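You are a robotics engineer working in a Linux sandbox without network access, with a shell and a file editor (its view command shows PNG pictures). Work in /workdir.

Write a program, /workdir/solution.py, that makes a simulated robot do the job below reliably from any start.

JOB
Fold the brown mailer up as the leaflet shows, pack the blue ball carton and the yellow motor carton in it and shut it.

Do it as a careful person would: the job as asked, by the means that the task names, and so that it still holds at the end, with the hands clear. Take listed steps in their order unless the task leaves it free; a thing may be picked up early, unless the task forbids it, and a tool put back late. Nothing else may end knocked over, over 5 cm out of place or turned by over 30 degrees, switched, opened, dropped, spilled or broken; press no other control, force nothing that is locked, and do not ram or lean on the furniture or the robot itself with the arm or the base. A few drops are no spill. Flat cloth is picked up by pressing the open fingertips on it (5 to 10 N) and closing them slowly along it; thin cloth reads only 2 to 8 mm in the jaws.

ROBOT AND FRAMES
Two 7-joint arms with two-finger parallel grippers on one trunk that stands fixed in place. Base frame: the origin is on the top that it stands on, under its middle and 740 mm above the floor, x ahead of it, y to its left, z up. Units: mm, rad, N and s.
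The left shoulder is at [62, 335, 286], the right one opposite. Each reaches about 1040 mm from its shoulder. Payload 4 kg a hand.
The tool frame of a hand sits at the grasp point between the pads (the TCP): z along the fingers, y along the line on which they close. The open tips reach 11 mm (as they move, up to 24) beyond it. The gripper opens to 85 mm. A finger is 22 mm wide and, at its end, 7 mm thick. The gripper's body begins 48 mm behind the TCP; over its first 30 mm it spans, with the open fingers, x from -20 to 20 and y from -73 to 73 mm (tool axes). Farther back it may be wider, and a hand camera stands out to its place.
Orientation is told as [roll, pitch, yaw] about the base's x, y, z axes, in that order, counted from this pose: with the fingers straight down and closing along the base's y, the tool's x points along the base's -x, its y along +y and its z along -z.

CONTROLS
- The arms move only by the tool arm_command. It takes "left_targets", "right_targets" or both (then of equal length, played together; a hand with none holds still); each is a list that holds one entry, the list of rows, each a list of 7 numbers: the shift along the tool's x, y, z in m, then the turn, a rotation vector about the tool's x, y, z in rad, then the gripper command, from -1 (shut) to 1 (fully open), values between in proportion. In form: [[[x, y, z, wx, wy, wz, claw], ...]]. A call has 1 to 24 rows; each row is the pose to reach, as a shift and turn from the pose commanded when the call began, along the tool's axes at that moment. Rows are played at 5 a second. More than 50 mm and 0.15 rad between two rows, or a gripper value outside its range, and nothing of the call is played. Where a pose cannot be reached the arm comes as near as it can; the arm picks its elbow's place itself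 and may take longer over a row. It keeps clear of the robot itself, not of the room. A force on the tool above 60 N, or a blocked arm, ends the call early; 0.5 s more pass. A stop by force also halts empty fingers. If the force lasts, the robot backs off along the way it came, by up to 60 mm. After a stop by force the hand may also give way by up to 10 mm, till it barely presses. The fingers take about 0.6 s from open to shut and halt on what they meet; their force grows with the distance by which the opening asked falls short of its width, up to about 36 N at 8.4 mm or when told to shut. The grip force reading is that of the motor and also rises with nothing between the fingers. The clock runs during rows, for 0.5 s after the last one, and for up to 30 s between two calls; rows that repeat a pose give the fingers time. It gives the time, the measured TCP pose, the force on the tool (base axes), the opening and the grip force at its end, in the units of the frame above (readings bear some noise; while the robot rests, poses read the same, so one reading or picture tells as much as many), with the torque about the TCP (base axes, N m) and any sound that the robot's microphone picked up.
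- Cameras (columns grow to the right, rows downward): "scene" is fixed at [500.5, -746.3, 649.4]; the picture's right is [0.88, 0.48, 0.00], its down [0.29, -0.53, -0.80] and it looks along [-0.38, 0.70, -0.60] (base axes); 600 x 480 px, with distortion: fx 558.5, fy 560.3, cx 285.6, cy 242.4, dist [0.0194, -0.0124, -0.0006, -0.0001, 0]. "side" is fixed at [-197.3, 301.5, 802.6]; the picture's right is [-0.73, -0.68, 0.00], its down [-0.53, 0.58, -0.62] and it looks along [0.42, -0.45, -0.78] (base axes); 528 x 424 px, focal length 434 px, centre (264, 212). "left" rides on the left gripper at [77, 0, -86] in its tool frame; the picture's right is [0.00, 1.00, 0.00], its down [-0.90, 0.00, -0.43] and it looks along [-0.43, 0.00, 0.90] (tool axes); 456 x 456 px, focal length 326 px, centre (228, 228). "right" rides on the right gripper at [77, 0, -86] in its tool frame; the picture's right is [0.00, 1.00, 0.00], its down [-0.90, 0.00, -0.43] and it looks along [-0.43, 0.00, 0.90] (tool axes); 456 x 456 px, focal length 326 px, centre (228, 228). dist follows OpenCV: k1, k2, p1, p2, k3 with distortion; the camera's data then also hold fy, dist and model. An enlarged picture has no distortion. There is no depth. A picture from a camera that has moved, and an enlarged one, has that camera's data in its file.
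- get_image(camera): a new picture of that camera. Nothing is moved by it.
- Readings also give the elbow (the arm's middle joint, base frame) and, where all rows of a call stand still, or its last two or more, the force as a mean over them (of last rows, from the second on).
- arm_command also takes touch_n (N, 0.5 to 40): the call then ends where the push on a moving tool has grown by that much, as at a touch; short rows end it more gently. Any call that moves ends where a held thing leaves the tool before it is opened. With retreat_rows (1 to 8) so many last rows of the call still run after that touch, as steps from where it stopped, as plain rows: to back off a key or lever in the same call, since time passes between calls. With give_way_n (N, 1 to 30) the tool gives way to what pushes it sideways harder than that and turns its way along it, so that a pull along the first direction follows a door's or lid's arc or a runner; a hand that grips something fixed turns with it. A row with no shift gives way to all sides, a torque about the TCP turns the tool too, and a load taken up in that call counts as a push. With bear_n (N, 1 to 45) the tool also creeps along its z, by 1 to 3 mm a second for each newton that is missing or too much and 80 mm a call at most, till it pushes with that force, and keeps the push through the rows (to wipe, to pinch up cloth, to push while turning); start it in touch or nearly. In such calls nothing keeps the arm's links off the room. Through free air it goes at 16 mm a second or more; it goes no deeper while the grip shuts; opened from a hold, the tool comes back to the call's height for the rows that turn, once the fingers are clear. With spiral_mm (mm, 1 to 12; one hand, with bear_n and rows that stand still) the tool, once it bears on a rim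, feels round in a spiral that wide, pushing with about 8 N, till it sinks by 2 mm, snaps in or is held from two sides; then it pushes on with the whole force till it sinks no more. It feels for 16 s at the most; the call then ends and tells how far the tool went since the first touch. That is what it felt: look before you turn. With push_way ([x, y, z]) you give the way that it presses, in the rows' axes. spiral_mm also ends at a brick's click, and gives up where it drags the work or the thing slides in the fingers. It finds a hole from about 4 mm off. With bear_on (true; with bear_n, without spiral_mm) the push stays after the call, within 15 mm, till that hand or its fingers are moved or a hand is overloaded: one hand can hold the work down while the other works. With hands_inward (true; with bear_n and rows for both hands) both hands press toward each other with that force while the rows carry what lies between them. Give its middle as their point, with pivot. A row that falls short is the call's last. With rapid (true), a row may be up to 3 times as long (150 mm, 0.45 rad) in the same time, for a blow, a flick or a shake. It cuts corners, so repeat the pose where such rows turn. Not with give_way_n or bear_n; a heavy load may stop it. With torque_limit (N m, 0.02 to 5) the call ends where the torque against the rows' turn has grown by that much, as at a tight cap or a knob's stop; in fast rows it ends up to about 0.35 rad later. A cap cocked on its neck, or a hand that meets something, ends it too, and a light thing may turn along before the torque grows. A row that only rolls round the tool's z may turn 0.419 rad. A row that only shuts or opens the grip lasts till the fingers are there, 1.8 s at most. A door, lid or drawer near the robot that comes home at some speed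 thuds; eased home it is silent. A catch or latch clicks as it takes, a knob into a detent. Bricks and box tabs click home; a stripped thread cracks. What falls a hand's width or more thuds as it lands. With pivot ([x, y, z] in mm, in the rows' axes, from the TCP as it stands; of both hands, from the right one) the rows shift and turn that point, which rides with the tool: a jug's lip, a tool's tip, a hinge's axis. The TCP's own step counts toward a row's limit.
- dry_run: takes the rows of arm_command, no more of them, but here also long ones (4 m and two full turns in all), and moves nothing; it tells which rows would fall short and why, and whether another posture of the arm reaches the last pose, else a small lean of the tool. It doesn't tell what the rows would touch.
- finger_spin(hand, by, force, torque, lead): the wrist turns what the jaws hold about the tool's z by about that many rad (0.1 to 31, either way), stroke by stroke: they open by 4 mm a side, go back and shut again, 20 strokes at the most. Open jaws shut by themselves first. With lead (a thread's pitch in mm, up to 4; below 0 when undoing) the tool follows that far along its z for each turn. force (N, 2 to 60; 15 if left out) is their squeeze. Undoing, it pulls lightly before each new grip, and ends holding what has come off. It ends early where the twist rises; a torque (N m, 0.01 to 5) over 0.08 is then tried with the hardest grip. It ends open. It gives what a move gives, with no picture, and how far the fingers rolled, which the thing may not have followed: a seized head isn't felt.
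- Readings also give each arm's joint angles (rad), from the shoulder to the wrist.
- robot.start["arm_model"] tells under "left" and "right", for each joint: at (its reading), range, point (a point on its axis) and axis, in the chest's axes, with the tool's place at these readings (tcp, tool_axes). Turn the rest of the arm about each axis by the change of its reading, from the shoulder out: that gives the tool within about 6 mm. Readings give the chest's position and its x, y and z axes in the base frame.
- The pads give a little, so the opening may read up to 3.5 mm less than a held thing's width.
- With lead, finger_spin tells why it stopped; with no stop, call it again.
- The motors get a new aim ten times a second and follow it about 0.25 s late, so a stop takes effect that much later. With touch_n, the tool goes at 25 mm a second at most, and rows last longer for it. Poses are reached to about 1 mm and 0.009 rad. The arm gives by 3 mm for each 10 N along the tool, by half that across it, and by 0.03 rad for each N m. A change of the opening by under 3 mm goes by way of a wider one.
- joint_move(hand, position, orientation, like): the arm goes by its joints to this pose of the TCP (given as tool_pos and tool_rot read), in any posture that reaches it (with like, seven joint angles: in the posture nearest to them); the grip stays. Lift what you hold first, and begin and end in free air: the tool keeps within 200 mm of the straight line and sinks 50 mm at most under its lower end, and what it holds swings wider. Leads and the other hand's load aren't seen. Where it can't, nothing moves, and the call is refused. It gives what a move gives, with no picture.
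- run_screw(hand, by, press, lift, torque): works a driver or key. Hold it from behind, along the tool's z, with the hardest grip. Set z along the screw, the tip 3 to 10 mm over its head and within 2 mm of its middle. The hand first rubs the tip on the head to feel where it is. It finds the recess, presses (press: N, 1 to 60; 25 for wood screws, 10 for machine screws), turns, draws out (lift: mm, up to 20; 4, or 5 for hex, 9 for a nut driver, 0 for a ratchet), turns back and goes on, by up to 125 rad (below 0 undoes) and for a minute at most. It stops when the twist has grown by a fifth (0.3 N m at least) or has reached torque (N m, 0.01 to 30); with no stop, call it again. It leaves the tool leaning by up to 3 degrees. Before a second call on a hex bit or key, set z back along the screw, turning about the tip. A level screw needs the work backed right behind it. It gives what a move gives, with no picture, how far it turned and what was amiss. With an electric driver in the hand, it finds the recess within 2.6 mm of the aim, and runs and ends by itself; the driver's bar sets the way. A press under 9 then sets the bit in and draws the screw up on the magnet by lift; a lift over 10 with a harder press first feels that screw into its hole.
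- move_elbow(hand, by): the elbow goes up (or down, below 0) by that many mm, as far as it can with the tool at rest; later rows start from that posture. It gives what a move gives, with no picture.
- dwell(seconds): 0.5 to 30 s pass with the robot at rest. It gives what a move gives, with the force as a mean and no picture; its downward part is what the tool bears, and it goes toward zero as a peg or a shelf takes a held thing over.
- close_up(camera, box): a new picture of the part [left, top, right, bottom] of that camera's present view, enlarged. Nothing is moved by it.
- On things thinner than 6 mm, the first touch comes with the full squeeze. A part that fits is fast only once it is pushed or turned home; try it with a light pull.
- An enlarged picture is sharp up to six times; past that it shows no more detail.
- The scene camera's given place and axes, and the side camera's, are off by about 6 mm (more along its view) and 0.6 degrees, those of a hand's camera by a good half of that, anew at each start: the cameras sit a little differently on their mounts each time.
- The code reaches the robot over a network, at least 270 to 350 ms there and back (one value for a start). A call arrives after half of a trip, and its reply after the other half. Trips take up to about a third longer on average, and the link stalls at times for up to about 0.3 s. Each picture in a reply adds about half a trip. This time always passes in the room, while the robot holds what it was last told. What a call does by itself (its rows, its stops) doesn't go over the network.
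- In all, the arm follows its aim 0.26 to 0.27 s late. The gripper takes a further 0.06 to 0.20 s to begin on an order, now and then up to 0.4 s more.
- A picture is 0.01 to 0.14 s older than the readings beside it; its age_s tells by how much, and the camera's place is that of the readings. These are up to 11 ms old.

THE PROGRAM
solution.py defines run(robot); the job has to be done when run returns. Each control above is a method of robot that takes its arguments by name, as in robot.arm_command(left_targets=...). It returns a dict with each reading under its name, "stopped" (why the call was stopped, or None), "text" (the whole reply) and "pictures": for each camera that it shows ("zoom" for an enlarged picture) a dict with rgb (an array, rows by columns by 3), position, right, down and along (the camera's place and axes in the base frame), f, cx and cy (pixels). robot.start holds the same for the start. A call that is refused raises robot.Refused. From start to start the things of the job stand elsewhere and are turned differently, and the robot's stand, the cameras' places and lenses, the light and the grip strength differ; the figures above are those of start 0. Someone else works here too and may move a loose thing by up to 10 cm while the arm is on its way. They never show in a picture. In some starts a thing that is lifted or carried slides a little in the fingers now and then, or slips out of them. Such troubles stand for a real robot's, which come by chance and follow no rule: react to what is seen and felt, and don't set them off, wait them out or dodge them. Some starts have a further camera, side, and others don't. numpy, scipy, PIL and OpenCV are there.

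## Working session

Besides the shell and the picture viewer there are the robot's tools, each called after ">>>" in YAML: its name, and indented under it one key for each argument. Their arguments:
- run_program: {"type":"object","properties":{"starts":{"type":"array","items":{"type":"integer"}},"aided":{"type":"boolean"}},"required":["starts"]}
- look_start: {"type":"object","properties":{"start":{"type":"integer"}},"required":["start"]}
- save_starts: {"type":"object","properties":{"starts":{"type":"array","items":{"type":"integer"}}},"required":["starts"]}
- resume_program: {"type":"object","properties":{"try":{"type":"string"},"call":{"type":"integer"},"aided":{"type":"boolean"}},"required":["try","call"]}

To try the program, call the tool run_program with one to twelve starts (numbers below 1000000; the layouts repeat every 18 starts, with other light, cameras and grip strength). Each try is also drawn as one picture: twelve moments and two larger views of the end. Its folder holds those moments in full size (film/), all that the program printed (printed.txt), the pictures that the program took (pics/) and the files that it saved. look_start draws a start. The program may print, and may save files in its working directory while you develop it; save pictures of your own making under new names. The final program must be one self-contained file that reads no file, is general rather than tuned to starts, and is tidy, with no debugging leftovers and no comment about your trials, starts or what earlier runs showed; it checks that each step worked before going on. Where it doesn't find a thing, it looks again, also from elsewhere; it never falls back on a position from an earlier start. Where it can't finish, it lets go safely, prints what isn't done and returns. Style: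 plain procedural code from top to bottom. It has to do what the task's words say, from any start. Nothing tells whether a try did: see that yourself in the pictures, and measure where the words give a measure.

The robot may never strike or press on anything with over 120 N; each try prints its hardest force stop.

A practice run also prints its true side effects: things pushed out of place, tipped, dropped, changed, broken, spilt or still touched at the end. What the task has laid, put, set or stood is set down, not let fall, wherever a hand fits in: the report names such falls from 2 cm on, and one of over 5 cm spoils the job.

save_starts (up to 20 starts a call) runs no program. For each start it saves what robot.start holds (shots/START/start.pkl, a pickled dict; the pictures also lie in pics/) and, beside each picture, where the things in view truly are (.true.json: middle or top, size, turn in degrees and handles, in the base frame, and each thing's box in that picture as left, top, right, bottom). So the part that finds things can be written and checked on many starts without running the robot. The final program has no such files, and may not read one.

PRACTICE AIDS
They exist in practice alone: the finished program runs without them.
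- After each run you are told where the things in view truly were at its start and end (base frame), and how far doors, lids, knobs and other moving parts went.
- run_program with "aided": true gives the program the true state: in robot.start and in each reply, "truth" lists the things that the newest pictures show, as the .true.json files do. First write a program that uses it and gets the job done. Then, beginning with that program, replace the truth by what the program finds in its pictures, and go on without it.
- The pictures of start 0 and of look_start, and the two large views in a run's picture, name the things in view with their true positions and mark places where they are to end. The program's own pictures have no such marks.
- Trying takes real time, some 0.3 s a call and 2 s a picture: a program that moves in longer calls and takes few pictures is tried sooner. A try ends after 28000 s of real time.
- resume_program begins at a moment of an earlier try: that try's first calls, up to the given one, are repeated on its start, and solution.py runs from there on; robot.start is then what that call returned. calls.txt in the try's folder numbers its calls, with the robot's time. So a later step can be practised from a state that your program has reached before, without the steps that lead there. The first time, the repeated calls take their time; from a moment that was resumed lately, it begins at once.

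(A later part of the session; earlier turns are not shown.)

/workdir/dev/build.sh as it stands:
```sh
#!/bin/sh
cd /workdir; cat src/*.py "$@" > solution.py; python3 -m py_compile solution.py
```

View /workdir/runs/045_start1015/film.png

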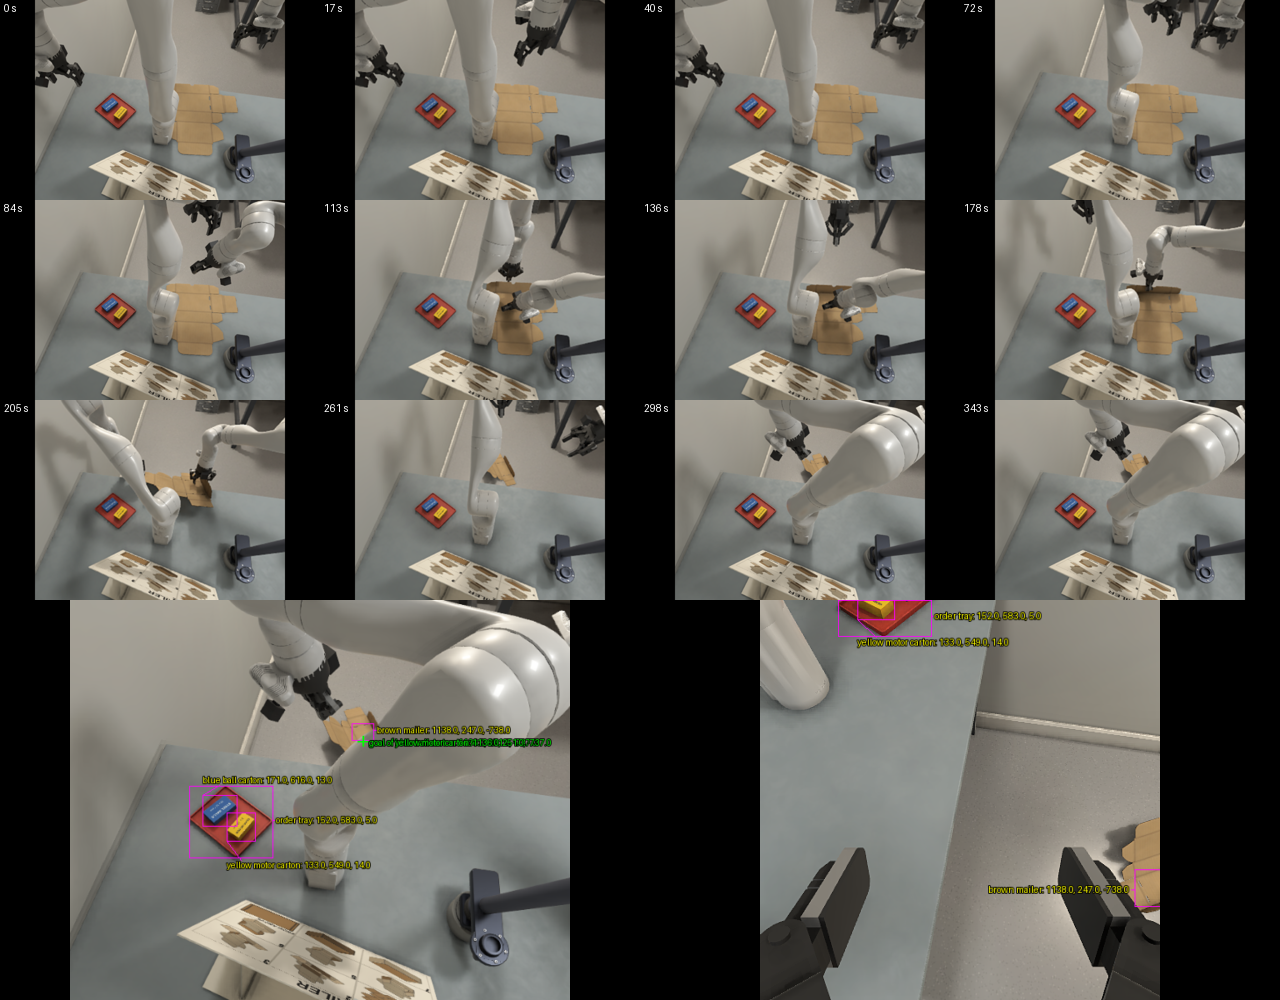

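View /workdir/runs/045_start1023/film.png

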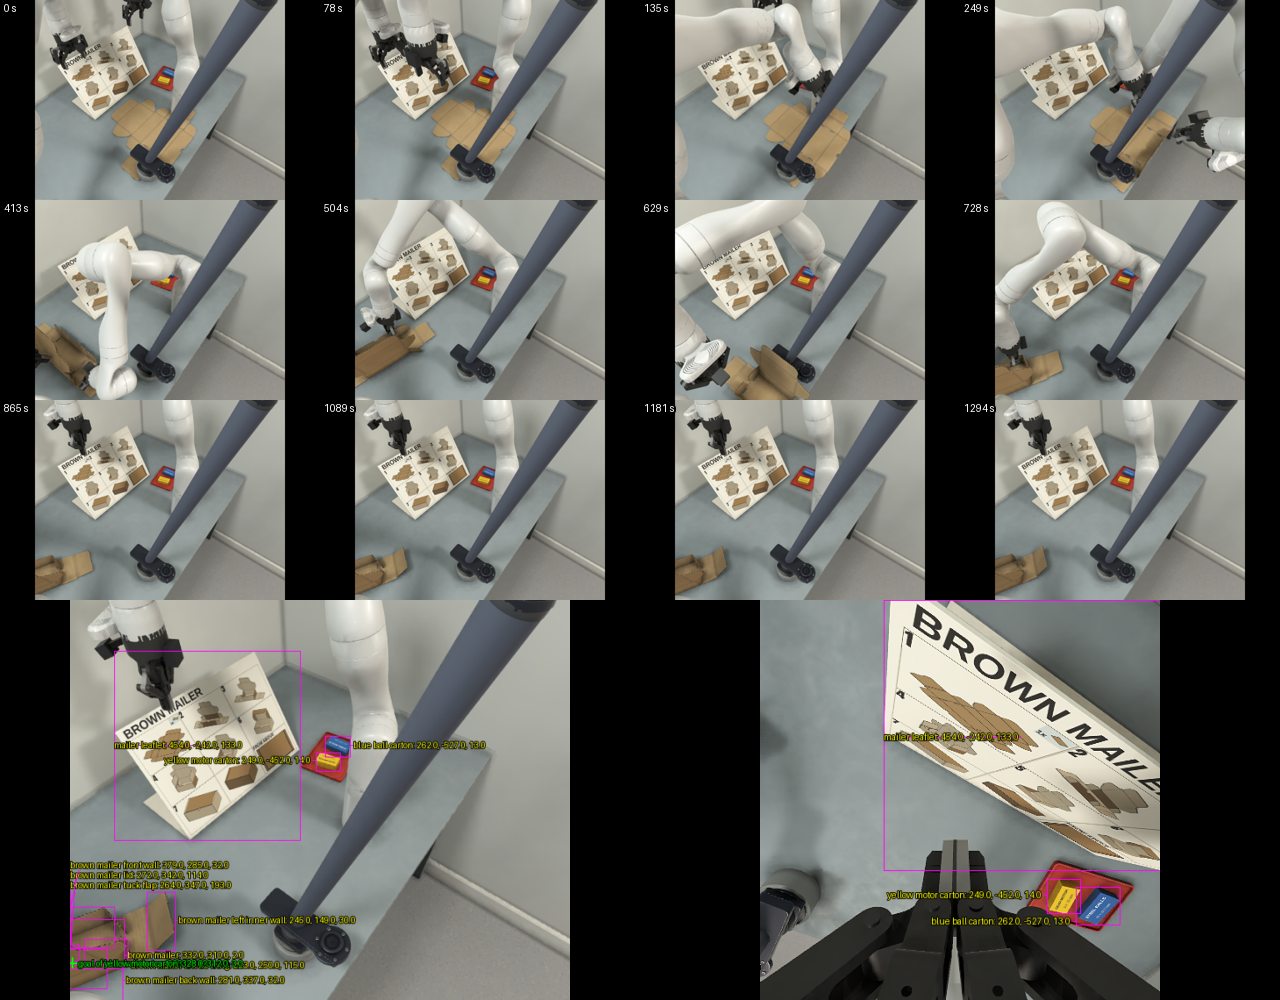

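```bash
cd /workdir; sh dev/build.sh dev/aid.py; echo built
```

```text
built
```

>>> run_program:
  starts: [1015,1023,1020,1016]
  aided: true

```text
start 1015: the program ran to its end; ended at 329 s after 125 calls; force stops 0; side effects: spares mailer on the floor; picture: runs/046_start1015/film.png
truly, at the start (base frame, mm): brown mailer middle [265.0, 201.0, 2.0], turned 96.0 degrees; blue ball carton middle [171.0, 616.0, 13.0], turned 146.0 degrees; brown mailer inside top [261.0, 200.0, 3.0], turned 96.0 degrees; yellow motor carton middle [133.0, 549.0, 14.0], turned 155.0 degrees; brown mailer left front ear middle [360.0, 97.0, 2.0], turned to -0.0 degrees (shut 90.0, open 0.0); brown mailer left inner wall middle [286.0, 11.0, 2.0], turned to -0.0 degrees (shut 90.0, open 0.0); brown mailer left wall top middle [282.0, 44.0, 2.0], turned to -0.0 degrees (shut 90.0, open 0.0); brown mailer left outer wall middle [279.0, 78.0, 2.0], turned to 0.0 degrees (shut 90.0, open 0.0); order tray middle [152.0, 583.0, 5.0], turned 150.0 degrees; brown mailer front wall middle [349.0, 210.0, 2.0], turned to -0.0 degrees (shut 90.0, open 0.0); brown mailer left back ear middle [195.0, 79.0, 2.0], turned to 0.0 degrees (shut 90.0, open 0.0); brown mailer back wall middle [181.0, 192.0, 2.0], turned to -0.0 degrees (shut 90.0, open 0.0); brown mailer left lid wing middle [110.0, 79.0, 2.0], turned to 0.0 degrees (shut 90.0, open 0.0); brown mailer right front ear middle [336.0, 323.0, 2.0], turned to -0.0 degrees (shut 90.0, open 0.0); brown mailer lid middle [99.0, 183.0, 2.0], turned to -0.0 degrees (shut 90.0, open 0.0); brown mailer right outer wall middle [252.0, 324.0, 2.0], turned to 0.0 degrees (shut 90.0, open 0.0)
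truly, at the end (base frame, mm): brown mailer middle [780.0, 607.0, -738.0], turned -165.0 degrees; blue ball carton middle [171.0, 616.0, 13.0], turned 146.0 degrees; brown mailer inside top [781.0, 603.0, -737.0], turned -165.0 degrees; yellow motor carton middle [133.0, 549.0, 14.0], turned 155.0 degrees; order tray middle [152.0, 583.0, 5.0], turned 150.0 degrees
truly, parts that move: brown mailer left front ear turns from 90 (shut) to 0 (open) degrees: -0 at the start, -14.5 to -0 on the way, -0.9 at the end; brown mailer left inner wall turns from 90 (shut) to 0 (open) degrees: -0 at the start, -0 to 5.6 on the way, 5.6 at the end; brown mailer left wall top turns from 90 (shut) to 0 (open) degrees: -0 at the start, -0 to 9.3 on the way, 9.3 at the end; brown mailer left outer wall turns from 90 (shut) to 0 (open) degrees: 0 at the start, 0 to 2.6 on the way, 0.3 at the end; brown mailer front wall turns from 90 (shut) to 0 (open) degrees: -0 at the start, -0 to 141.9 on the way, 105.7 at the end; brown mailer left back ear turns from 90 (shut) to 0 (open) degrees: 0 at the start, 0 to 1.4 on the way, 1.3 at the end; brown mailer back wall turns from 90 (shut) to 0 (open) degrees: -0 at the start, -0.4 to 74.1 on the way, 36.9 at the end; brown mailer left lid wing turns from 90 (shut) to 0 (open) degrees: 0 at the start, 0 to 0.7 on the way, 0.7 at the end
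#35 t72 survey; #60 t140 raise_front; Trying again, since the right hand did not get through.
Trying again, since the mailer was not found, or does not look as it should.
Trying again, since the mailer was not found, or does not look as it should.
Trying again, since the mailer was not found, or does not look as it should.
Stopped, since the mailer was not found, or does not look as it should. Not done: raising the back wall, folding in the first two ears, folding in the other two ears, locking the first side wall, locking the other side wall, packing the blue carton, packing the yellow carton, folding the first wing, folding the other wing, shutting the lid.

start 1023: the program ran to its end; ended at 1307 s after 558 calls; force stops 0; side effects: none; picture: runs/046_start1023/film.png
truly, at the start (base frame, mm): brown mailer middle [48.0, -158.0, 2.0], turned -92.0 degrees; blue ball carton middle [262.0, -527.0, 13.0], turned 5.0 degrees; brown mailer inside top [52.0, -158.0, 3.0], turned -92.0 degrees; yellow motor carton middle [249.0, -452.0, 14.0], turned 14.0 degrees; mailer leaflet middle [454.0, -242.0, 133.0], turned -92.0 degrees; brown mailer tuck flap middle [294.0, -167.0, 2.0], turned to -0.0 degrees (shut 90.0, open 0.0); order tray middle [256.0, -490.0, 5.0], turned 10.0 degrees; brown mailer left lid wing middle [219.0, -60.0, 2.0], turned to 0.0 degrees (shut 90.0, open 0.0); brown mailer lid middle [215.0, -164.0, 2.0], turned to -0.0 degrees (shut 90.0, open 0.0); brown mailer right lid wing middle [212.0, -268.0, 2.0], turned to 0.0 degrees (shut 90.0, open 0.0); brown mailer left back ear middle [135.0, -47.0, 2.0], turned to 0.0 degrees (shut 90.0, open 0.0); brown mailer back wall middle [132.0, -161.0, 2.0], turned to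 -0.0 degrees (shut 90.0, open 0.0)
truly, at the end (base frame, mm): mailer leaflet middle [454.0, -242.0, 133.0], turned -92.0 degrees; brown mailer right wall top middle [365.0, 86.0, 63.0], turned to 91.0 degrees (shut 90.0, open 0.0); brown mailer back wall middle [354.0, 190.0, 32.0], turned to 91.3 degrees (shut 90.0, open 0.0); brown mailer lid middle [311.0, 158.0, 60.0], turned to 91.3 degrees (shut 90.0, open 0.0); brown mailer left wall top middle [258.0, 231.0, 62.0], turned to 91.5 degrees (shut 90.0, open 0.0); brown mailer right outer wall middle [367.0, 83.0, 32.0], turned to 89.5 degrees (shut 90.0, open 0.0); brown mailer right lid wing middle [359.0, 95.0, 38.0], turned to 96.0 degrees (shut 90.0, open 0.0); brown mailer right inner wall middle [363.0, 89.0, 32.0], turned to 88.3 degrees (shut 90.0, open 0.0); brown mailer left lid wing middle [265.0, 223.0, 38.0], turned to 96.3 degrees (shut 90.0, open 0.0); brown mailer left inner wall middle [260.0, 228.0, 32.0], turned to 87.8 degrees (shut 90.0, open 0.0); brown mailer left outer wall middle [256.0, 233.0, 32.0], turned to 89.6 degrees (shut 90.0, open 0.0); brown mailer front wall middle [268.0, 126.0, 32.0], turned to 89.1 degrees (shut 90.0, open 0.0)
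truly, parts that move: brown mailer tuck flap turns from 90 (shut) to 0 (open) degrees: -0 at the start, -10.6 to 113.5 on the way, 88.3 at the end; brown mailer left lid wing turns from 90 (shut) to 0 (open) degrees: 0 at the start, 0 to 164 on the way, 96.3 at the end; brown mailer lid turns from 90 (shut) to 0 (open) degrees: -0 at the start, -3.6 to 91.3 on the way, 91.3 at the end; brown mailer right lid wing turns from 90 (shut) to 0 (open) degrees: 0 at the start, 0 to 163.5 on the way, 96 at the end; brown mailer left back ear turns from 90 (shut) to 0 (open) degrees: 0 at the start, -59.8 to 143.6 on the way, 89.4 at the end; brown mailer back wall turns from 90 (shut) to 0 (open) degrees: -0 at the start, -0.5 to 157.2 on the way, 91.3 at the end; brown mailer left outer wall turns from 90 (shut) to 0 (open) degrees: 0 at the start, -0.1 to 90.4 on the way, 89.6 at the end; brown mailer left inner wall turns from 90 (shut) to 0 (open) degrees: -0 at the start, -0.1 to 105.2 on the way, 87.8 at the end
#36 t77 survey; #92 t229 raise_front; #176 t440 raise_back; #204 t505 fold_ears; #239 t589 fold_ears; #289 t709 roll_side; #330 t812 roll_side; #383 t923 pack; #415 t986 pack; #455 t1066 fold_wing; #493 t1151 fold_wing; #556 t1293 shut_lid; The mailer is folded, packed and shut.

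start 1020: the program ran to its end; ended at 1203 s after 560 calls; force stops 1, the hardest at 60 N; side effects: none; picture: runs/046_start1020/film.png
truly, at the start (base frame, mm): brown mailer middle [223.0, -202.0, 2.0], turned 99.0 degrees; blue ball carton middle [226.0, 159.0, 13.0], turned -128.0 degrees; brown mailer inside top [219.0, -202.0, 3.0], turned 99.0 degrees; yellow motor carton middle [290.0, 117.0, 14.0], turned -119.0 degrees; brown mailer left front ear middle [322.0, -302.0, 2.0], turned to -0.0 degrees (shut 90.0, open 0.0); order tray middle [258.0, 138.0, 5.0], turned -124.0 degrees; brown mailer right front ear middle [288.0, -77.0, 2.0], turned to -0.0 degrees (shut 90.0, open 0.0); brown mailer left inner wall middle [251.0, -391.0, 2.0], turned to -0.0 degrees (shut 90.0, open 0.0); brown mailer left wall top middle [246.0, -358.0, 2.0], turned to -0.0 degrees (shut 90.0, open 0.0); brown mailer front wall middle [306.0, -189.0, 2.0], turned to -0.0 degrees (shut 90.0, open 0.0); brown mailer left outer wall middle [241.0, -324.0, 2.0], turned to 0.0 degrees (shut 90.0, open 0.0); brown mailer right inner wall middle [195.0, -13.0, 2.0], turned to -0.0 degrees (shut 90.0, open 0.0); brown mailer right wall top middle [200.0, -46.0, 2.0], turned to -0.0 degrees (shut 90.0, open 0.0); brown mailer right outer wall middle [205.0, -79.0, 2.0], turned to 0.0 degrees (shut 90.0, open 0.0); brown mailer left back ear middle [158.0, -326.0, 2.0], turned to 0.0 degrees (shut 90.0, open 0.0)
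truly, at the end (base frame, mm): brown mailer left wall top middle [341.0, -190.0, 62.0], turned to 93.6 degrees (shut 90.0, open 0.0); brown mailer back wall middle [248.0, -238.0, 32.0], turned to 91.3 degrees (shut 90.0, open 0.0); brown mailer lid middle [251.0, -185.0, 60.0], turned to 91.3 degrees (shut 90.0, open 0.0); brown mailer left lid wing middle [331.0, -190.0, 38.0], turned to 95.3 degrees (shut 90.0, open 0.0); order tray middle [258.0, 138.0, 5.0], turned -124.0 degrees; brown mailer left outer wall middle [345.0, -190.0, 32.0], turned to 89.6 degrees (shut 90.0, open 0.0); brown mailer left inner wall middle [338.0, -190.0, 32.0], turned to 85.8 degrees (shut 90.0, open 0.0); brown mailer right wall top middle [161.0, -179.0, 63.0], turned to 85.7 degrees (shut 90.0, open 0.0); brown mailer right lid wing middle [173.0, -181.0, 38.0], turned to 99.8 degrees (shut 90.0, open 0.0); brown mailer tuck flap middle [254.0, -133.0, 31.0], turned to 88.3 degrees (shut 90.0, open 0.0); brown mailer right inner wall middle [165.0, -180.0, 33.0], turned to 93.6 degrees (shut 90.0, open 0.0); brown mailer front wall middle [254.0, -130.0, 32.0], turned to 89.1 degrees (shut 90.0, open 0.0); brown mailer right outer wall middle [158.0, -179.0, 32.0], turned to 89.6 degrees (shut 90.0, open 0.0)
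truly, parts that move: brown mailer left front ear turns from 90 (shut) to 0 (open) degrees: -0 at the start, -13.9 to 150.5 on the way, 89.5 at the end; brown mailer right front ear turns from 90 (shut) to 0 (open) degrees: -0 at the start, -13.9 to 148.7 on the way, 89.5 at the end; brown mailer left inner wall turns from 90 (shut) to 0 (open) degrees: -0 at the start, -0.1 to 108.6 on the way, 85.8 at the end; brown mailer left wall top turns from 90 (shut) to 0 (open) degrees: -0 at the start, -0.1 to 98.6 on the way, 93.6 at the end; brown mailer front wall turns from 90 (shut) to 0 (open) degrees: -0 at the start, -0 to 141.6 on the way, 89.1 at the end; brown mailer left outer wall turns from 90 (shut) to 0 (open) degrees: 0 at the start, -1.8 to 90.4 on the way, 89.6 at the end; brown mailer right inner wall turns from 90 (shut) to 0 (open) degrees: -0 at the start, -0 to 108.2 on the way, 93.6 at the end; brown mailer right wall top turns from 90 (shut) to 0 (open) degrees: -0 at the start, -0 to 97.9 on the way, 85.7 at the end
#37 t66 survey; Trying again, since the right hand did not get through (stopped in row 13 (left hand): the force on the tool passed its limit at 60 N (the readings are from after the stop); the commanded pose is now the measured one).
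Trying again, since a fold has sprung back.
#144 t322 raise_front; #216 t482 raise_back; #243 t542 fold_ears; #281 t623 fold_ears; #311 t690 roll_side; #353 t789 roll_side; #386 t854 pack; #414 t904 pack; #453 t981 fold_wing; #495 t1066 fold_wing; #558 t1192 shut_lid; The mailer is folded, packed and shut.

start 1016: the program ran to its end; ended at 1048 s after 496 calls; force stops 0; side effects: none; picture: runs/046_start1016/film.png
truly, at the start (base frame, mm): brown mailer middle [260.0, -197.0, 2.0], turned 85.0 degrees; blue ball carton middle [82.0, 139.0, 13.0], turned 67.0 degrees; brown mailer inside top [256.0, -197.0, 3.0], turned 85.0 degrees; yellow motor carton middle [10.0, 162.0, 14.0], turned 77.0 degrees; brown mailer left front ear middle [333.0, -318.0, 2.0], turned to -0.0 degrees (shut 90.0, open 0.0); brown mailer front wall middle [344.0, -205.0, 2.0], turned to -0.0 degrees (shut 90.0, open 0.0); brown mailer left outer wall middle [249.0, -321.0, 2.0], turned to 0.0 degrees (shut 90.0, open 0.0); brown mailer left wall top middle [246.0, -355.0, 2.0], turned to -0.0 degrees (shut 90.0, open 0.0); brown mailer left inner wall middle [243.0, -388.0, 2.0], turned to -0.0 degrees (shut 90.0, open 0.0); brown mailer right front ear middle [353.0, -91.0, 2.0], turned to -0.0 degrees (shut 90.0, open 0.0); brown mailer right inner wall middle [276.0, -7.0, 2.0], turned to -0.0 degrees (shut 90.0, open 0.0); brown mailer left back ear middle [167.0, -303.0, 2.0], turned to 0.0 degrees (shut 90.0, open 0.0); brown mailer right wall top middle [274.0, -40.0, 2.0], turned to -0.0 degrees (shut 90.0, open 0.0); brown mailer right outer wall middle [271.0, -74.0, 2.0], turned to 0.0 degrees (shut 90.0, open 0.0); brown mailer back wall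 middle [175.0, -190.0, 2.0], turned to -0.0 degrees (shut 90.0, open 0.0)
truly, at the end (base frame, mm): brown mailer middle [235.0, -170.0, 2.0], turned 175.0 degrees; brown mailer left wall top middle [325.0, -178.0, 63.0], turned to 87.9 degrees (shut 90.0, open 0.0); brown mailer left lid wing middle [313.0, -178.0, 38.0], turned to 97.9 degrees (shut 90.0, open 0.0); brown mailer left outer wall middle [328.0, -178.0, 32.0], turned to 89.5 degrees (shut 90.0, open 0.0); brown mailer left inner wall middle [321.0, -178.0, 33.0], turned to 91.5 degrees (shut 90.0, open 0.0); brown mailer lid middle [235.0, -170.0, 60.0], turned to 91.3 degrees (shut 90.0, open 0.0); brown mailer back wall middle [230.0, -223.0, 32.0], turned to 91.3 degrees (shut 90.0, open 0.0); brown mailer right wall top middle [145.0, -161.0, 63.0], turned to 88.6 degrees (shut 90.0, open 0.0); brown mailer tuck flap middle [240.0, -118.0, 31.0], turned to 88.3 degrees (shut 90.0, open 0.0); brown mailer front wall middle [240.0, -115.0, 32.0], turned to 89.1 degrees (shut 90.0, open 0.0); brown mailer right inner wall middle [149.0, -162.0, 33.0], turned to 90.8 degrees (shut 90.0, open 0.0); brown mailer right outer wall middle [142.0, -161.0, 32.0], turned to 89.5 degrees (shut 90.0, open 0.0)
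truly, parts that move: brown mailer left front ear turns from 90 (shut) to 0 (open) degrees: -0 at the start, -12.6 to 146.8 on the way, 89.5 at the end; brown mailer front wall turns from 90 (shut) to 0 (open) degrees: -0 at the start, -0 to 140.9 on the way, 89.1 at the end; brown mailer left outer wall turns from 90 (shut) to 0 (open) degrees: 0 at the start, -2 to 90.4 on the way, 89.5 at the end; brown mailer left wall top turns from 90 (shut) to 0 (open) degrees: -0 at the start, -0 to 98.5 on the way, 87.9 at the end; brown mailer left inner wall turns from 90 (shut) to 0 (open) degrees: -0 at the start, -0 to 109.8 on the way, 91.5 at the end; brown mailer right front ear turns from 90 (shut) to 0 (open) degrees: -0 at the start, -12.6 to 143.1 on the way, 89.5 at the end; brown mailer right inner wall turns from 90 (shut) to 0 (open) degrees: -0 at the start, -0 to 109.5 on the way, 90.8 at the end; brown mailer left back ear turns from 90 (shut) to 0 (open) degrees: 0 at the start, -64.9 to 150.1 on the way, 89.5 at the end
#35 t52 survey; #60 t123 raise_front; #111 t242 raise_back; #137 t300 fold_ears; #174 t374 fold_ears; #221 t484 roll_side; #267 t571 roll_side; Trying again, since the left arm was stopped on its way (stopped (left hand): the arm was blocked; the commanded pose is now the measured one).
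#324 t675 pack; #354 t736 pack; #393 t819 fold_wing; #433 t901 fold_wing; #494 t1033 shut_lid; The mailer is folded, packed and shut.
```

```bash
cd /workdir; grep -n '' runs/046_start1015/log.txt | sed -n '/== raise_front/,/back_off/p' | cut -d: -f2- | cut -c1-330; grep -A6 -m1 '!! back_off' runs/046_start1015/log.txt | cut -c1-250; grep room runs/046_start1015/log.txt
```

```text
== raise_front rt=151 front=82 @265,201,96
  choose 1 1.4s [268.7 200.5  96.2] side 1 margin -107 score -3811 {'work': 'left', 'hold_side': 'right', 'hold': 'right'} {'work': 0, 'hold_side': (0, 0), 'hold': (-30, 0, -1)} {'work': 0.0, 'hold_side': 0.0, 'hold': 0.0}
  choose 5591 10.9s [358.7 200.5 366.2] side 1 margin 41 score 21 {'work': 'left', 'hold_side': 'right', 'hold': 'right'} {'work': 25, 'hold_side': (0, 0), 'hold': (30, 0, 1)} {'work': 20.0, 'hold_side': 20.0, 'hold': 0.0}
#61 176/162 joint park>travel>swing_to l tip[ 321 -191  316] F[-0.2  0.7  0.5] w0.0 q[-0.5  0.3  0.   1.4 -0.   1.4  0. ] front=82 @265,201,96  
#62 179/167 joint take_hold>approach>swing_to r tip[ 30 -69 287] F[-0.5 -0.2  0.2] w80.3 q[ 1.1  0.9  0.   0.5 -0.   1.7  0.6] front=82 @265,201,96  
  look004 ['sc', 'si', 'le', 'ri'] 317/356 doubt 0.5 0.2s [3.4 0.3 0.2] {}
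#67 183/172 arm_c slide>take_hold>approach r tip[ 29 -67  82] F[-0.5 -0.  -0.3] w64.0 q[ 1.1  0.9  0.   1.  -0.   1.2  0.6] front=82 @265,201,96  
#68 184/174 arm_c arrange_folded>slide>take_hold r tip[ 28 -68  33] F[-0.6  0.2 -0.3] w64.0 q[ 1.1  1.  -0.   1.1  0.   1.1  0.6] front=82 @265,201,96  
#69 186/177 arm_c arrange_folded>slide>take_hold r tip[ 29 -54  27] F[ 0.3 -0.4  0.6] w2.8 q[ 1.1  1.  -0.   1.1  0.   1.1  0.5] front=90 @268,202,96  
#70 190/179 arm_c arrange_folded>slide>lead r tip[ -24 -110   29] F[0.4 0.5 0.5] w2.8 q[ 1.1  1.   0.2  1.2 -0.2  1.  -0. ] front=89 @321,201,51 tilt1  
#71 193/181 arm_c arrange_folded>slide>lead r tip[ -65 -118   29] F[0.2 0.4 0.1] w2.8 q[ 1.1  0.9  0.3  1.3 -0.3  1.  -0.6] front=89 @359,201,6 tilt1  
#72 194/182 arm_c arrange_folded>slide>lead r tip[ -65 -118   28] F[0.2 0.2 1. ] w2.8 q[ 1.1  0.9  0.3  1.3 -0.3  1.  -0.6] front=90 @359,201,6  
  look005 ['sc', 'si', 'le'] 211/267 doubt 1.2 0.3s [ 3.4 -0.5  0.3] {}
#76 200/187 arm_c raise_back>lift_lid r tip[  6 -61  78] F[-1.2  1.2  3.3] w3.1 q[ 1.4  0.6  0.5  1.9 -0.4  0.2 -0.6] front=76 -o=3 -t=9 -i=6 @347,198,7 tilt17  
#77 205/190 joint enter>approach>swing_to l tip[ 25 313 281] F[0.1 0.8 0.1] w0.0 q[-1.1  0.6 -0.5  1.3 -0.1  1.8 -0.6] front=76 -o=3 -t=9 -i=6 @347,198,7 tilt17  
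#78 208/192 arm_c lift_lid>enter>approach l tip[ 25 313  25] F[ 0.1  0.3 -1. ] w0.0 q[-1.1  1.  -0.4  1.6  0.   1.2 -0.6] front=76 -o=3 -t=9 -i=6 @347,198,7 tilt17  
#79 210/194 arm_c raise_back>lift_lid l tip[ 26 263  10] F[ 0.8 -0.1  0.1] w0.0 q[-1.   1.  -0.4  1.7 -0.   1.1 -0.6] front=76 -o=3 -t=9 -i=6 @347,198,7 tilt17  
#80 215/198 arm_c raise_back>lift_lid r tip[ 29 -37  12] F[ 0.  -0.6  0.7] w50.6 q[ 1.1  1.   0.3  1.2 -0.3  1.  -0.6] front=90 back=3 lid=2 -t=9 -i=6 @360,197,6 tilt5  
#81 217/200 arm_c lift_lid>bear_down>touch_card r tip[ 30 -38   4] F[-0.8 -0.9 -0.2] w50.6 q[ 1.1  1.   0.3  1.2 -0.3  1.  -0.6] front=92 back=4 lid=4 -t=9 -i=6 @361,197,6 tilt7 stopped in row 7 (right hand): the force on the tool changed by as much as was asked; the  
#82 218/202 arm_c lift_lid>bear_down>press r tip[ 33 -36  -8] F[ 1.5 -0.1  9.2] w51.0 q[ 1.1  1.   0.3  1.2 -0.3  0.9 -0.6] front=93 back=5 lid=5 -t=9 -i=6 @360,197,9 tilt27  
#83 220/204 arm_c lift_lid>bear_down>press r tip[ 36 -34 -13] F[ 5.   1.2 13.7] w52.4 q[ 1.1  1.   0.3  1.2 -0.3  0.9 -0.6] front=97 back=5 lid=4 -t=9 -i=6 @361,196,9 tilt31  
#84 226/210 arm_c raise_back>lift_lid l tip[  4 106 167] F[0.  1.1 0.1] w0.0 q[-0.9  0.5 -0.6  1.9 -0.2  1.2 -0.8] front=104 back=39 lid=40 -t=9 -i=6 @361,192,13 tilt31  
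#85 228/212 arm_c raise_back>lift_lid l tip[-16  49 116] F[1.  2.2 2.1] w0.0 q[-0.8  0.6 -0.6  2.1 -0.3  0.9 -0.9] front=105 back=74 lid=32 -t=9 -i=6 @361,191,14 tilt32  
#86 231/216 dwell raise_back>lift_lid>wait front=106 back=74 lid=29 -t=9 -i=6 @361,190,14 tilt32  
#87 235/220 arm_c raise_back>lift_lid l tip[ 24 201 117] F[ 0.7 -0.1 -0.7] w0.0 q[-1.   0.7 -0.5  1.8 -0.1  1.2 -0.7] front=106 back=38 lid=18 -t=9 -i=6 @361,190,15 tilt33  
#88 236/221 arm_c lift_lid>let_go>set_grip r tip[ 39 -36 -17] F[10.7  1.6 11.5] w81.5 q[ 1.1  1.   0.3  1.2 -0.3  0.9 -0.6] front=106 back=37 lid=18 -t=9 -i=6 @361,189,14 tilt31  
#89 237/223 arm_c raise_back>lift_lid>let_go r tip[ 28 -37  22] F[-0.5 -0.3  0.2] w80.0 q[ 1.1  1.   0.3  1.2 -0.3  1.  -0.7] front=106 back=37 lid=18 -t=9 -i=6 @605,258,-138 tilt106  ['heard: thud']
!! back_off Blocked('the right hand did not get through')
!! back_off Blocked('the right hand did not get through')
#90 238/224 arm_c back_off>back_off l tip[ 37 228 157] F[-0.2 -0.1  0. ] w0.0 q[-1.   0.7 -0.5  1.7 -0.1  1.4 -0.7] front=106 back=37 lid=18 -t=9 -i=6 @780,607,-165  ['heard: thud']
#91 239/226 arm_c back_off>back_off>rise l tip[ 37 229 281] F[-0.6  0.3  0.1] w0.0 q[-1.   0.5 -0.6  1.5 -0.2  1.7 -0.8] front=106 back=37 lid=18 -t=9 -i=6 @780,607,-165  
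#92 240/228 arm_c back_off>back_off r tip[ 30 -37  72] F[-0.2  0.2 -0.7] w80.0 q[ 1.1  0.9  0.3  1.2 -0.3  1.1 -0.7] front=106 back=37 lid=18 -t=9 -i=6 @780,607,-165  
#93 241/230 arm_c back_off>back_off>rise r tip[ 27 -36 288] F[ 0.9 -0.2 -1.7] w80.0 q[ 1.1  0.7  0.3  0.8 -0.2  1.6 -0.8] front=106 back=37 lid=18 -t=9 -i=6 @780,607,-165  
#94 243/233 joint park>travel>swing_to r tip[  25 -326  327] F[-0.  -0.1  0.8] w80.0 q[ 0.5  0.3  0.   1.4 -0.   1.4  0. ] front=106 back=37 lid=18 -t=9 -i=6 @780,607,-165  
  look006 ['sc', 'si', 'le'] 0/291 doubt 32.5 3.8s [-57.6 -46.5 171.3] {'front': '120/106', 'back': '-0/37', 'lid': '0/18', '-o': '50/0', '-t': '40/9', '-i': '60/6', '-w': '80/1'}
  room [(-3, 988), (87, 929), (177, 416), (-93, 451)] 2 [(12.0, array([-623.])), (270.0, array([ 907., -799., 1068., -448.])), (270.0, array([ 970.,  -10., -370.,  350.])), (270.0, array([ -50.,  520.,  380., -110.])), (25, array([ 250.,  680.,  -70., -490.])), (270.0, array([ 610., -330., -450.,  460.])), (270.0, array([ 210.,  910.,  -30., -830.])), (270.0, array([ 770.,  210., -670.,  -50.]))] (array([ 3.8, -0.6,  0.1]), {})
```

```bash
cd /workdir; sed -n '/== survey/,/== raise_front/p' runs/046_start1020/log.txt | grep -v 'joint\|look0\|>rise\|let_go\|>approach' | sed 's/ q\[[^]]*\]//' | cut -c1-200 | head -44; echo; grep -B7 -A6 '!! back_off Bl' runs/046_start1016/log.txt | sed 's/front=.*@/@/' | cut -c1-280; grep room runs/046_start1016/log.txt
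```

```text
== survey rt=54  @223,-202,99
  choose 1 0.6s [ 221.7 -200.9   98.6] side 0 margin 44 score 35 {'hold': 'left', 'work': 'right'} {'hold': (-50, -1), 'work': (30, 0)} {'hold': 0.0, 'work': 0.0}
#46 74/98 arm_c raise_front>bear_down>touch_card l tip[-8 35  8] F[-0.4  0.8  0.5] w80.4  @223,-202,98 stopped in row 8 (left hand): the force on the tool changed by as much as was asked; the c 
#47 78/100 arm_c raise_front>bear_down>press l tip[-9 36  7] F[ 7.   1.5 30.9] w83.7  @223,-202,98  
#50 94/109 arm_c raise_front r tip[  31 -126    1] F[ 0.1 -0.6 -0.3] w0.0  @219,-204,99 stopped in row 13 (left hand): the force on the tool passed its limit at 60 N (the reading 
!! back_off Blocked('the right hand did not get through (stopped in row 13 (left hand): the force on the tool passed its limit at 60 N (the readings are from after the stop); the commanded pose is now
#51 98/110 arm_c back_off>back_off r tip[  30 -127   50] F[ 0.  -1.1 -0.1] w0.0  @220,-204,99  
#53 103/114 arm_c back_off>back_off>set_grip l tip[-9 36  8] F[-0.5  0.1  2.5] w84.9  @220,-204,99  
#54 105/116 arm_c back_off>back_off l tip[ 6 50 54] F[ 0.2 -0.5 -0.3] w85.0  @220,-204,99  
  detour left [ 1.6  0.4  0.   1.5  0.4  1.  -1. ] [ 1.9  0.3  0.7  1.6  0.1  1.4 -0.3] [ 2.1  0.2  1.8  1.8 -0.2  1.4  0.3] [224.   9. 314.]
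  choose 1 0.5s [ 218.3 -203.4   99.2] side 0 margin 0 score -56 {'hold': 'left', 'work': 'right'} {'hold': (-50, -1), 'work': (30, 0)} {'hold': 0.0, 'work': 0.0}
  choose 266 3.8s [ 290.3 -215.4   99.2] side 0 margin 45 score 10 {'hold': 'left', 'work': 'right'} {'hold': (-50, 1), 'work': (30, 0)} {'hold': 0.0, 'work': 0.0}
  choose 1 0.7s [ 218.3 -203.4   99.2] side 0 margin 0 score -56 {'work': 'left'} {'work': (0, -1)} {'work': 0.0}
#66 140/147 arm_c arrange_flat>drag>touch_card l tip[-3 23  8] F[ 0.3 -0.5  0.6] w0.0  @220,-204,99 stopped in row 8 (left hand): the force on the tool changed by as much as was asked; the c 
#67 148/152 arm_c arrange_flat>drag>press l tip[-42 -86   8] F[1.2 3.2 7.5] w0.0  @286,-224,98  
  choose 1 0.6s [ 285.5 -223.5   98.1] side 0 margin 0 score -56 {'hold': 'left', 'work': 'right'} {'hold': (-50, 1), 'work': (30, 0)} {'hold': 0.0, 'work': 0.0}
  choose 284 3.9s [ 297.5 -223.5   98.1] side 0 margin 45 score 23 {'hold': 'left', 'work': 'right'} {'hold': (-50, 1), 'work': (30, 0)} {'hold': 0.0, 'work': 0.0}
  choose 1 0.5s [ 285.5 -223.5   98.1] side 0 margin 0 score -56 {'work': 'left'} {'work': (0, -1)} {'work': 0.0}
#79 169/174 arm_c arrange_flat>drag>touch_card l tip[-9  5  8] F[0.  0.3 0.3] w0.0  @286,-224,98 stopped in row 9 (left hand): the force on the tool changed by as much as was asked; the c 
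#80 171/176 arm_c arrange_flat>drag>press l tip[-14 -14   8] F[-0.7  2.3  8.2] w0.0  @298,-226,98  
  choose 1 0.6s [ 297.  -226.    98.1] side 0 margin 45 score 35 {'hold': 'left', 'work': 'right'} {'hold': (-50, 1), 'work': (30, 0)} {'hold': 0.0, 'work': 0.0}
#91 186/196 arm_c raise_front>bear_down>touch_card l tip[-8 36  8] F[-0.7  0.6  0.2] w81.0  @298,-226,98 stopped in row 7 (left hand): the force on the tool changed by as much as was asked; the c 
#92 187/197 arm_c raise_front>bear_down>press l tip[-9 36  7] F[10.1  2.7 29.6] w84.1  @298,-226,98  
#95 196/205 arm_c raise_front r tip[  30 -127    2] F[ -3.  -12.    0.5] w0.0  @298,-227,98  
#96 201/210 arm_c raise_front r tip[ 30 -98  44] F[0.3 0.1 0.7] w0.0 front=4 @296,-229,99  
#97 203/212 arm_c raise_front r tip[ 30 -85  52] F[-0.2 -0.5  0. ] w0.0 front=4 @296,-229,99  
#98 208/217 arm_c raise_front r tip[  31 -113    9] F[ 0.1 -1.   0.5] w0.0 front=4 @296,-229,99  
#99 211/221 arm_c raise_front r tip[ 29 -25  24] F[ 0.1 -0.5  0.4] w0.0 front=4 @296,-230,99  
#100 215/226 dwell raise_front>wait front=4 @296,-230,99  
#101 218/229 arm_c raise_front r tip[  29 -109   43] F[ 0.4 -1.1 -0.2] w0.0 front=4 @296,-230,99  
!! back_off Failed('a fold has sprung back')
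  choose 1 0.7s [ 294.3 -227.8   98.7] side 0 margin 45 score 35 {'hold': 'left', 'work': 'right'} {'hold': (-50, 1), 'work': (30, 0)} {'hold': 0.0, 'work': 0.0}
#126 254/277 arm_c raise_front>bear_down>touch_card l tip[-7 36  8] F[0.5 0.3 0.5] w79.9 front=4 @296,-229,99 stopped in row 7 (left hand): the force on the tool changed by as much as was asked; the c
#127 256/280 arm_c raise_front>bear_down>press l tip[-8 36  7] F[10.5  1.9 30.2] w84.0 front=4 @296,-229,99  
#130 265/289 arm_c raise_front r tip[  30 -126    2] F[ -1.8 -11.8   0.8] w0.0 front=7 @296,-229,99  
#131 270/295 arm_c raise_front r tip[  30 -101   45] F[-0.4 -5.2  1.4] w0.0 front=57 @295,-230,99  
#132 273/297 arm_c raise_front r tip[ 30 -87  53] F[-1.1 -3.  -1.6] w0.0 front=72 @295,-230,99  
#133 277/302 arm_c raise_front r tip[  31 -111   10] F[ 0.   0.  -0.4] w0.0 front=34 @295,-230,99  
#134 281/306 arm_c raise_front r tip[ 31 -27  28] F[-0.5 -4.2  9.4] w0.0 front=140 +fe=-8 -fe=-8 @295,-230,99  
#135 285/310 dwell raise_front>wait front=142 +fe=-14 -fe=-14 @295,-230,99  
#136 289/314 arm_c raise_front r tip[  30 -110   43] F[ 0.3 -0.   0.2] w0.0 front=82 @295,-230,99  
== raise_front rt=296 front=82 @295,-230,99

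#269 701/575 arm_c pack>let_go r tip[-56 -55  77] F[-0.2 -0.7  0.4] w30.1 q[ 0.   0.3  0.   2.3 -0.4  0.5  1.8] @306,-200,85  
#270 702/577 arm_c pack>let_go>rise r tip[-58 -56 276] F[-1.  -0.7 -0.5] w30.1 q[ 0.1 -0.   0.1  1.9 -0.2  1.2  1.5] @306,-200,85  
  search blue look022 3 [ 81.5 139.   72. ] 68/70 doubt 3.7 ([82.0, 139.0, 13.0], 67.0, 0)
  choose 1 0.0s [ 306.4 -199.3   84.4] side 0 margin 45 score 35 {'work': 'right'} {'work': 0} {'work': 0.0}
  detour left [ 1.6  0.7  1.1  1.3 -0.6  1.5 -0.5] [ 0.4  0.5  0.5  1.5 -0.6  1.7 -0. ] [-0.3 -0.   0.   1.8  0.   1.4 -0. ] [406. 188. 284.]
#274 706/584 joint park>travel>swing_to l tip[384 -53 264] F[-1.2 -0.   0.5] w0.2 q[ 0.4  0.5  0.5  1.5 -0.6  1.7 -0. ] @306,-200,85  
#275 708/586 joint park>travel>swing_to l tip[508 -17 287] F[-0.7  0.7  0. ] w0.2 q[ 0.   0.2  0.2  1.7 -0.3  1.5 -0. ] @306,-200,85 stopped (left hand): the arm was blocked; the commanded pose is now the measured one ['the left forearm leant on something, up to 43 N', 'stopped (
!! back_off Blocked('the left arm was stopped on its way (stopped (left hand): the arm was blocked; the commanded pose is now the measured one)')
#276 710/591 joint park>travel>swing_to r tip[-113 -186  317] F[ 0.4 -0.3  0.8] w30.1 q[ 0.   0.3  0.   1.4 -0.   1.4  0. ] @306,-200,85  ['the left forearm leant on something, up to 6 N']
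  look023 ['sc', 'si', 'le', 'ri'] 308/318 doubt 0.6 1.2s [ 0.2 -0.7 -0.6] {}
  search blue look024 3 [ 79.8 138.4  65.3] 51/53 doubt 4.3 ([82.0, 139.0, 13.0], 67.0, 0)
  detour left [ 0.   0.2  0.2  1.7 -0.3  1.5 -0. ] [ 0.8  0.6  0.9  1.7 -0.   1.7 -0.1] [ 1.7  0.2  1.4  1.7 -0.3  1.7 -0.3] [314. 328. 271.]
#284 718/599 joint find_carton>go_and_see>swing_to l tip[533  61 254] F[-0.1 -0.4  0.9] w0.2 q[ 0.7  0.6  0.8  1.7  0.   1.7 -0.1] @306,-200,85  
#285 720/603 joint find_carton>go_and_see>swing_to l tip[330 108 321] F[-0.7  0.4  1.1] w0.2 q[ 1.8  0.2  1.3  1.7 -0.3  1.7 -0.4] @306,-200,85  
  room [(0, 368), (90, 440), (180, 118), (-90, 831)] 2 [(12.0, array([-1003.])), (25, array([140., 240.,  60., -70.]))] (array([0.2, 0.1, 0.1]), {})
```

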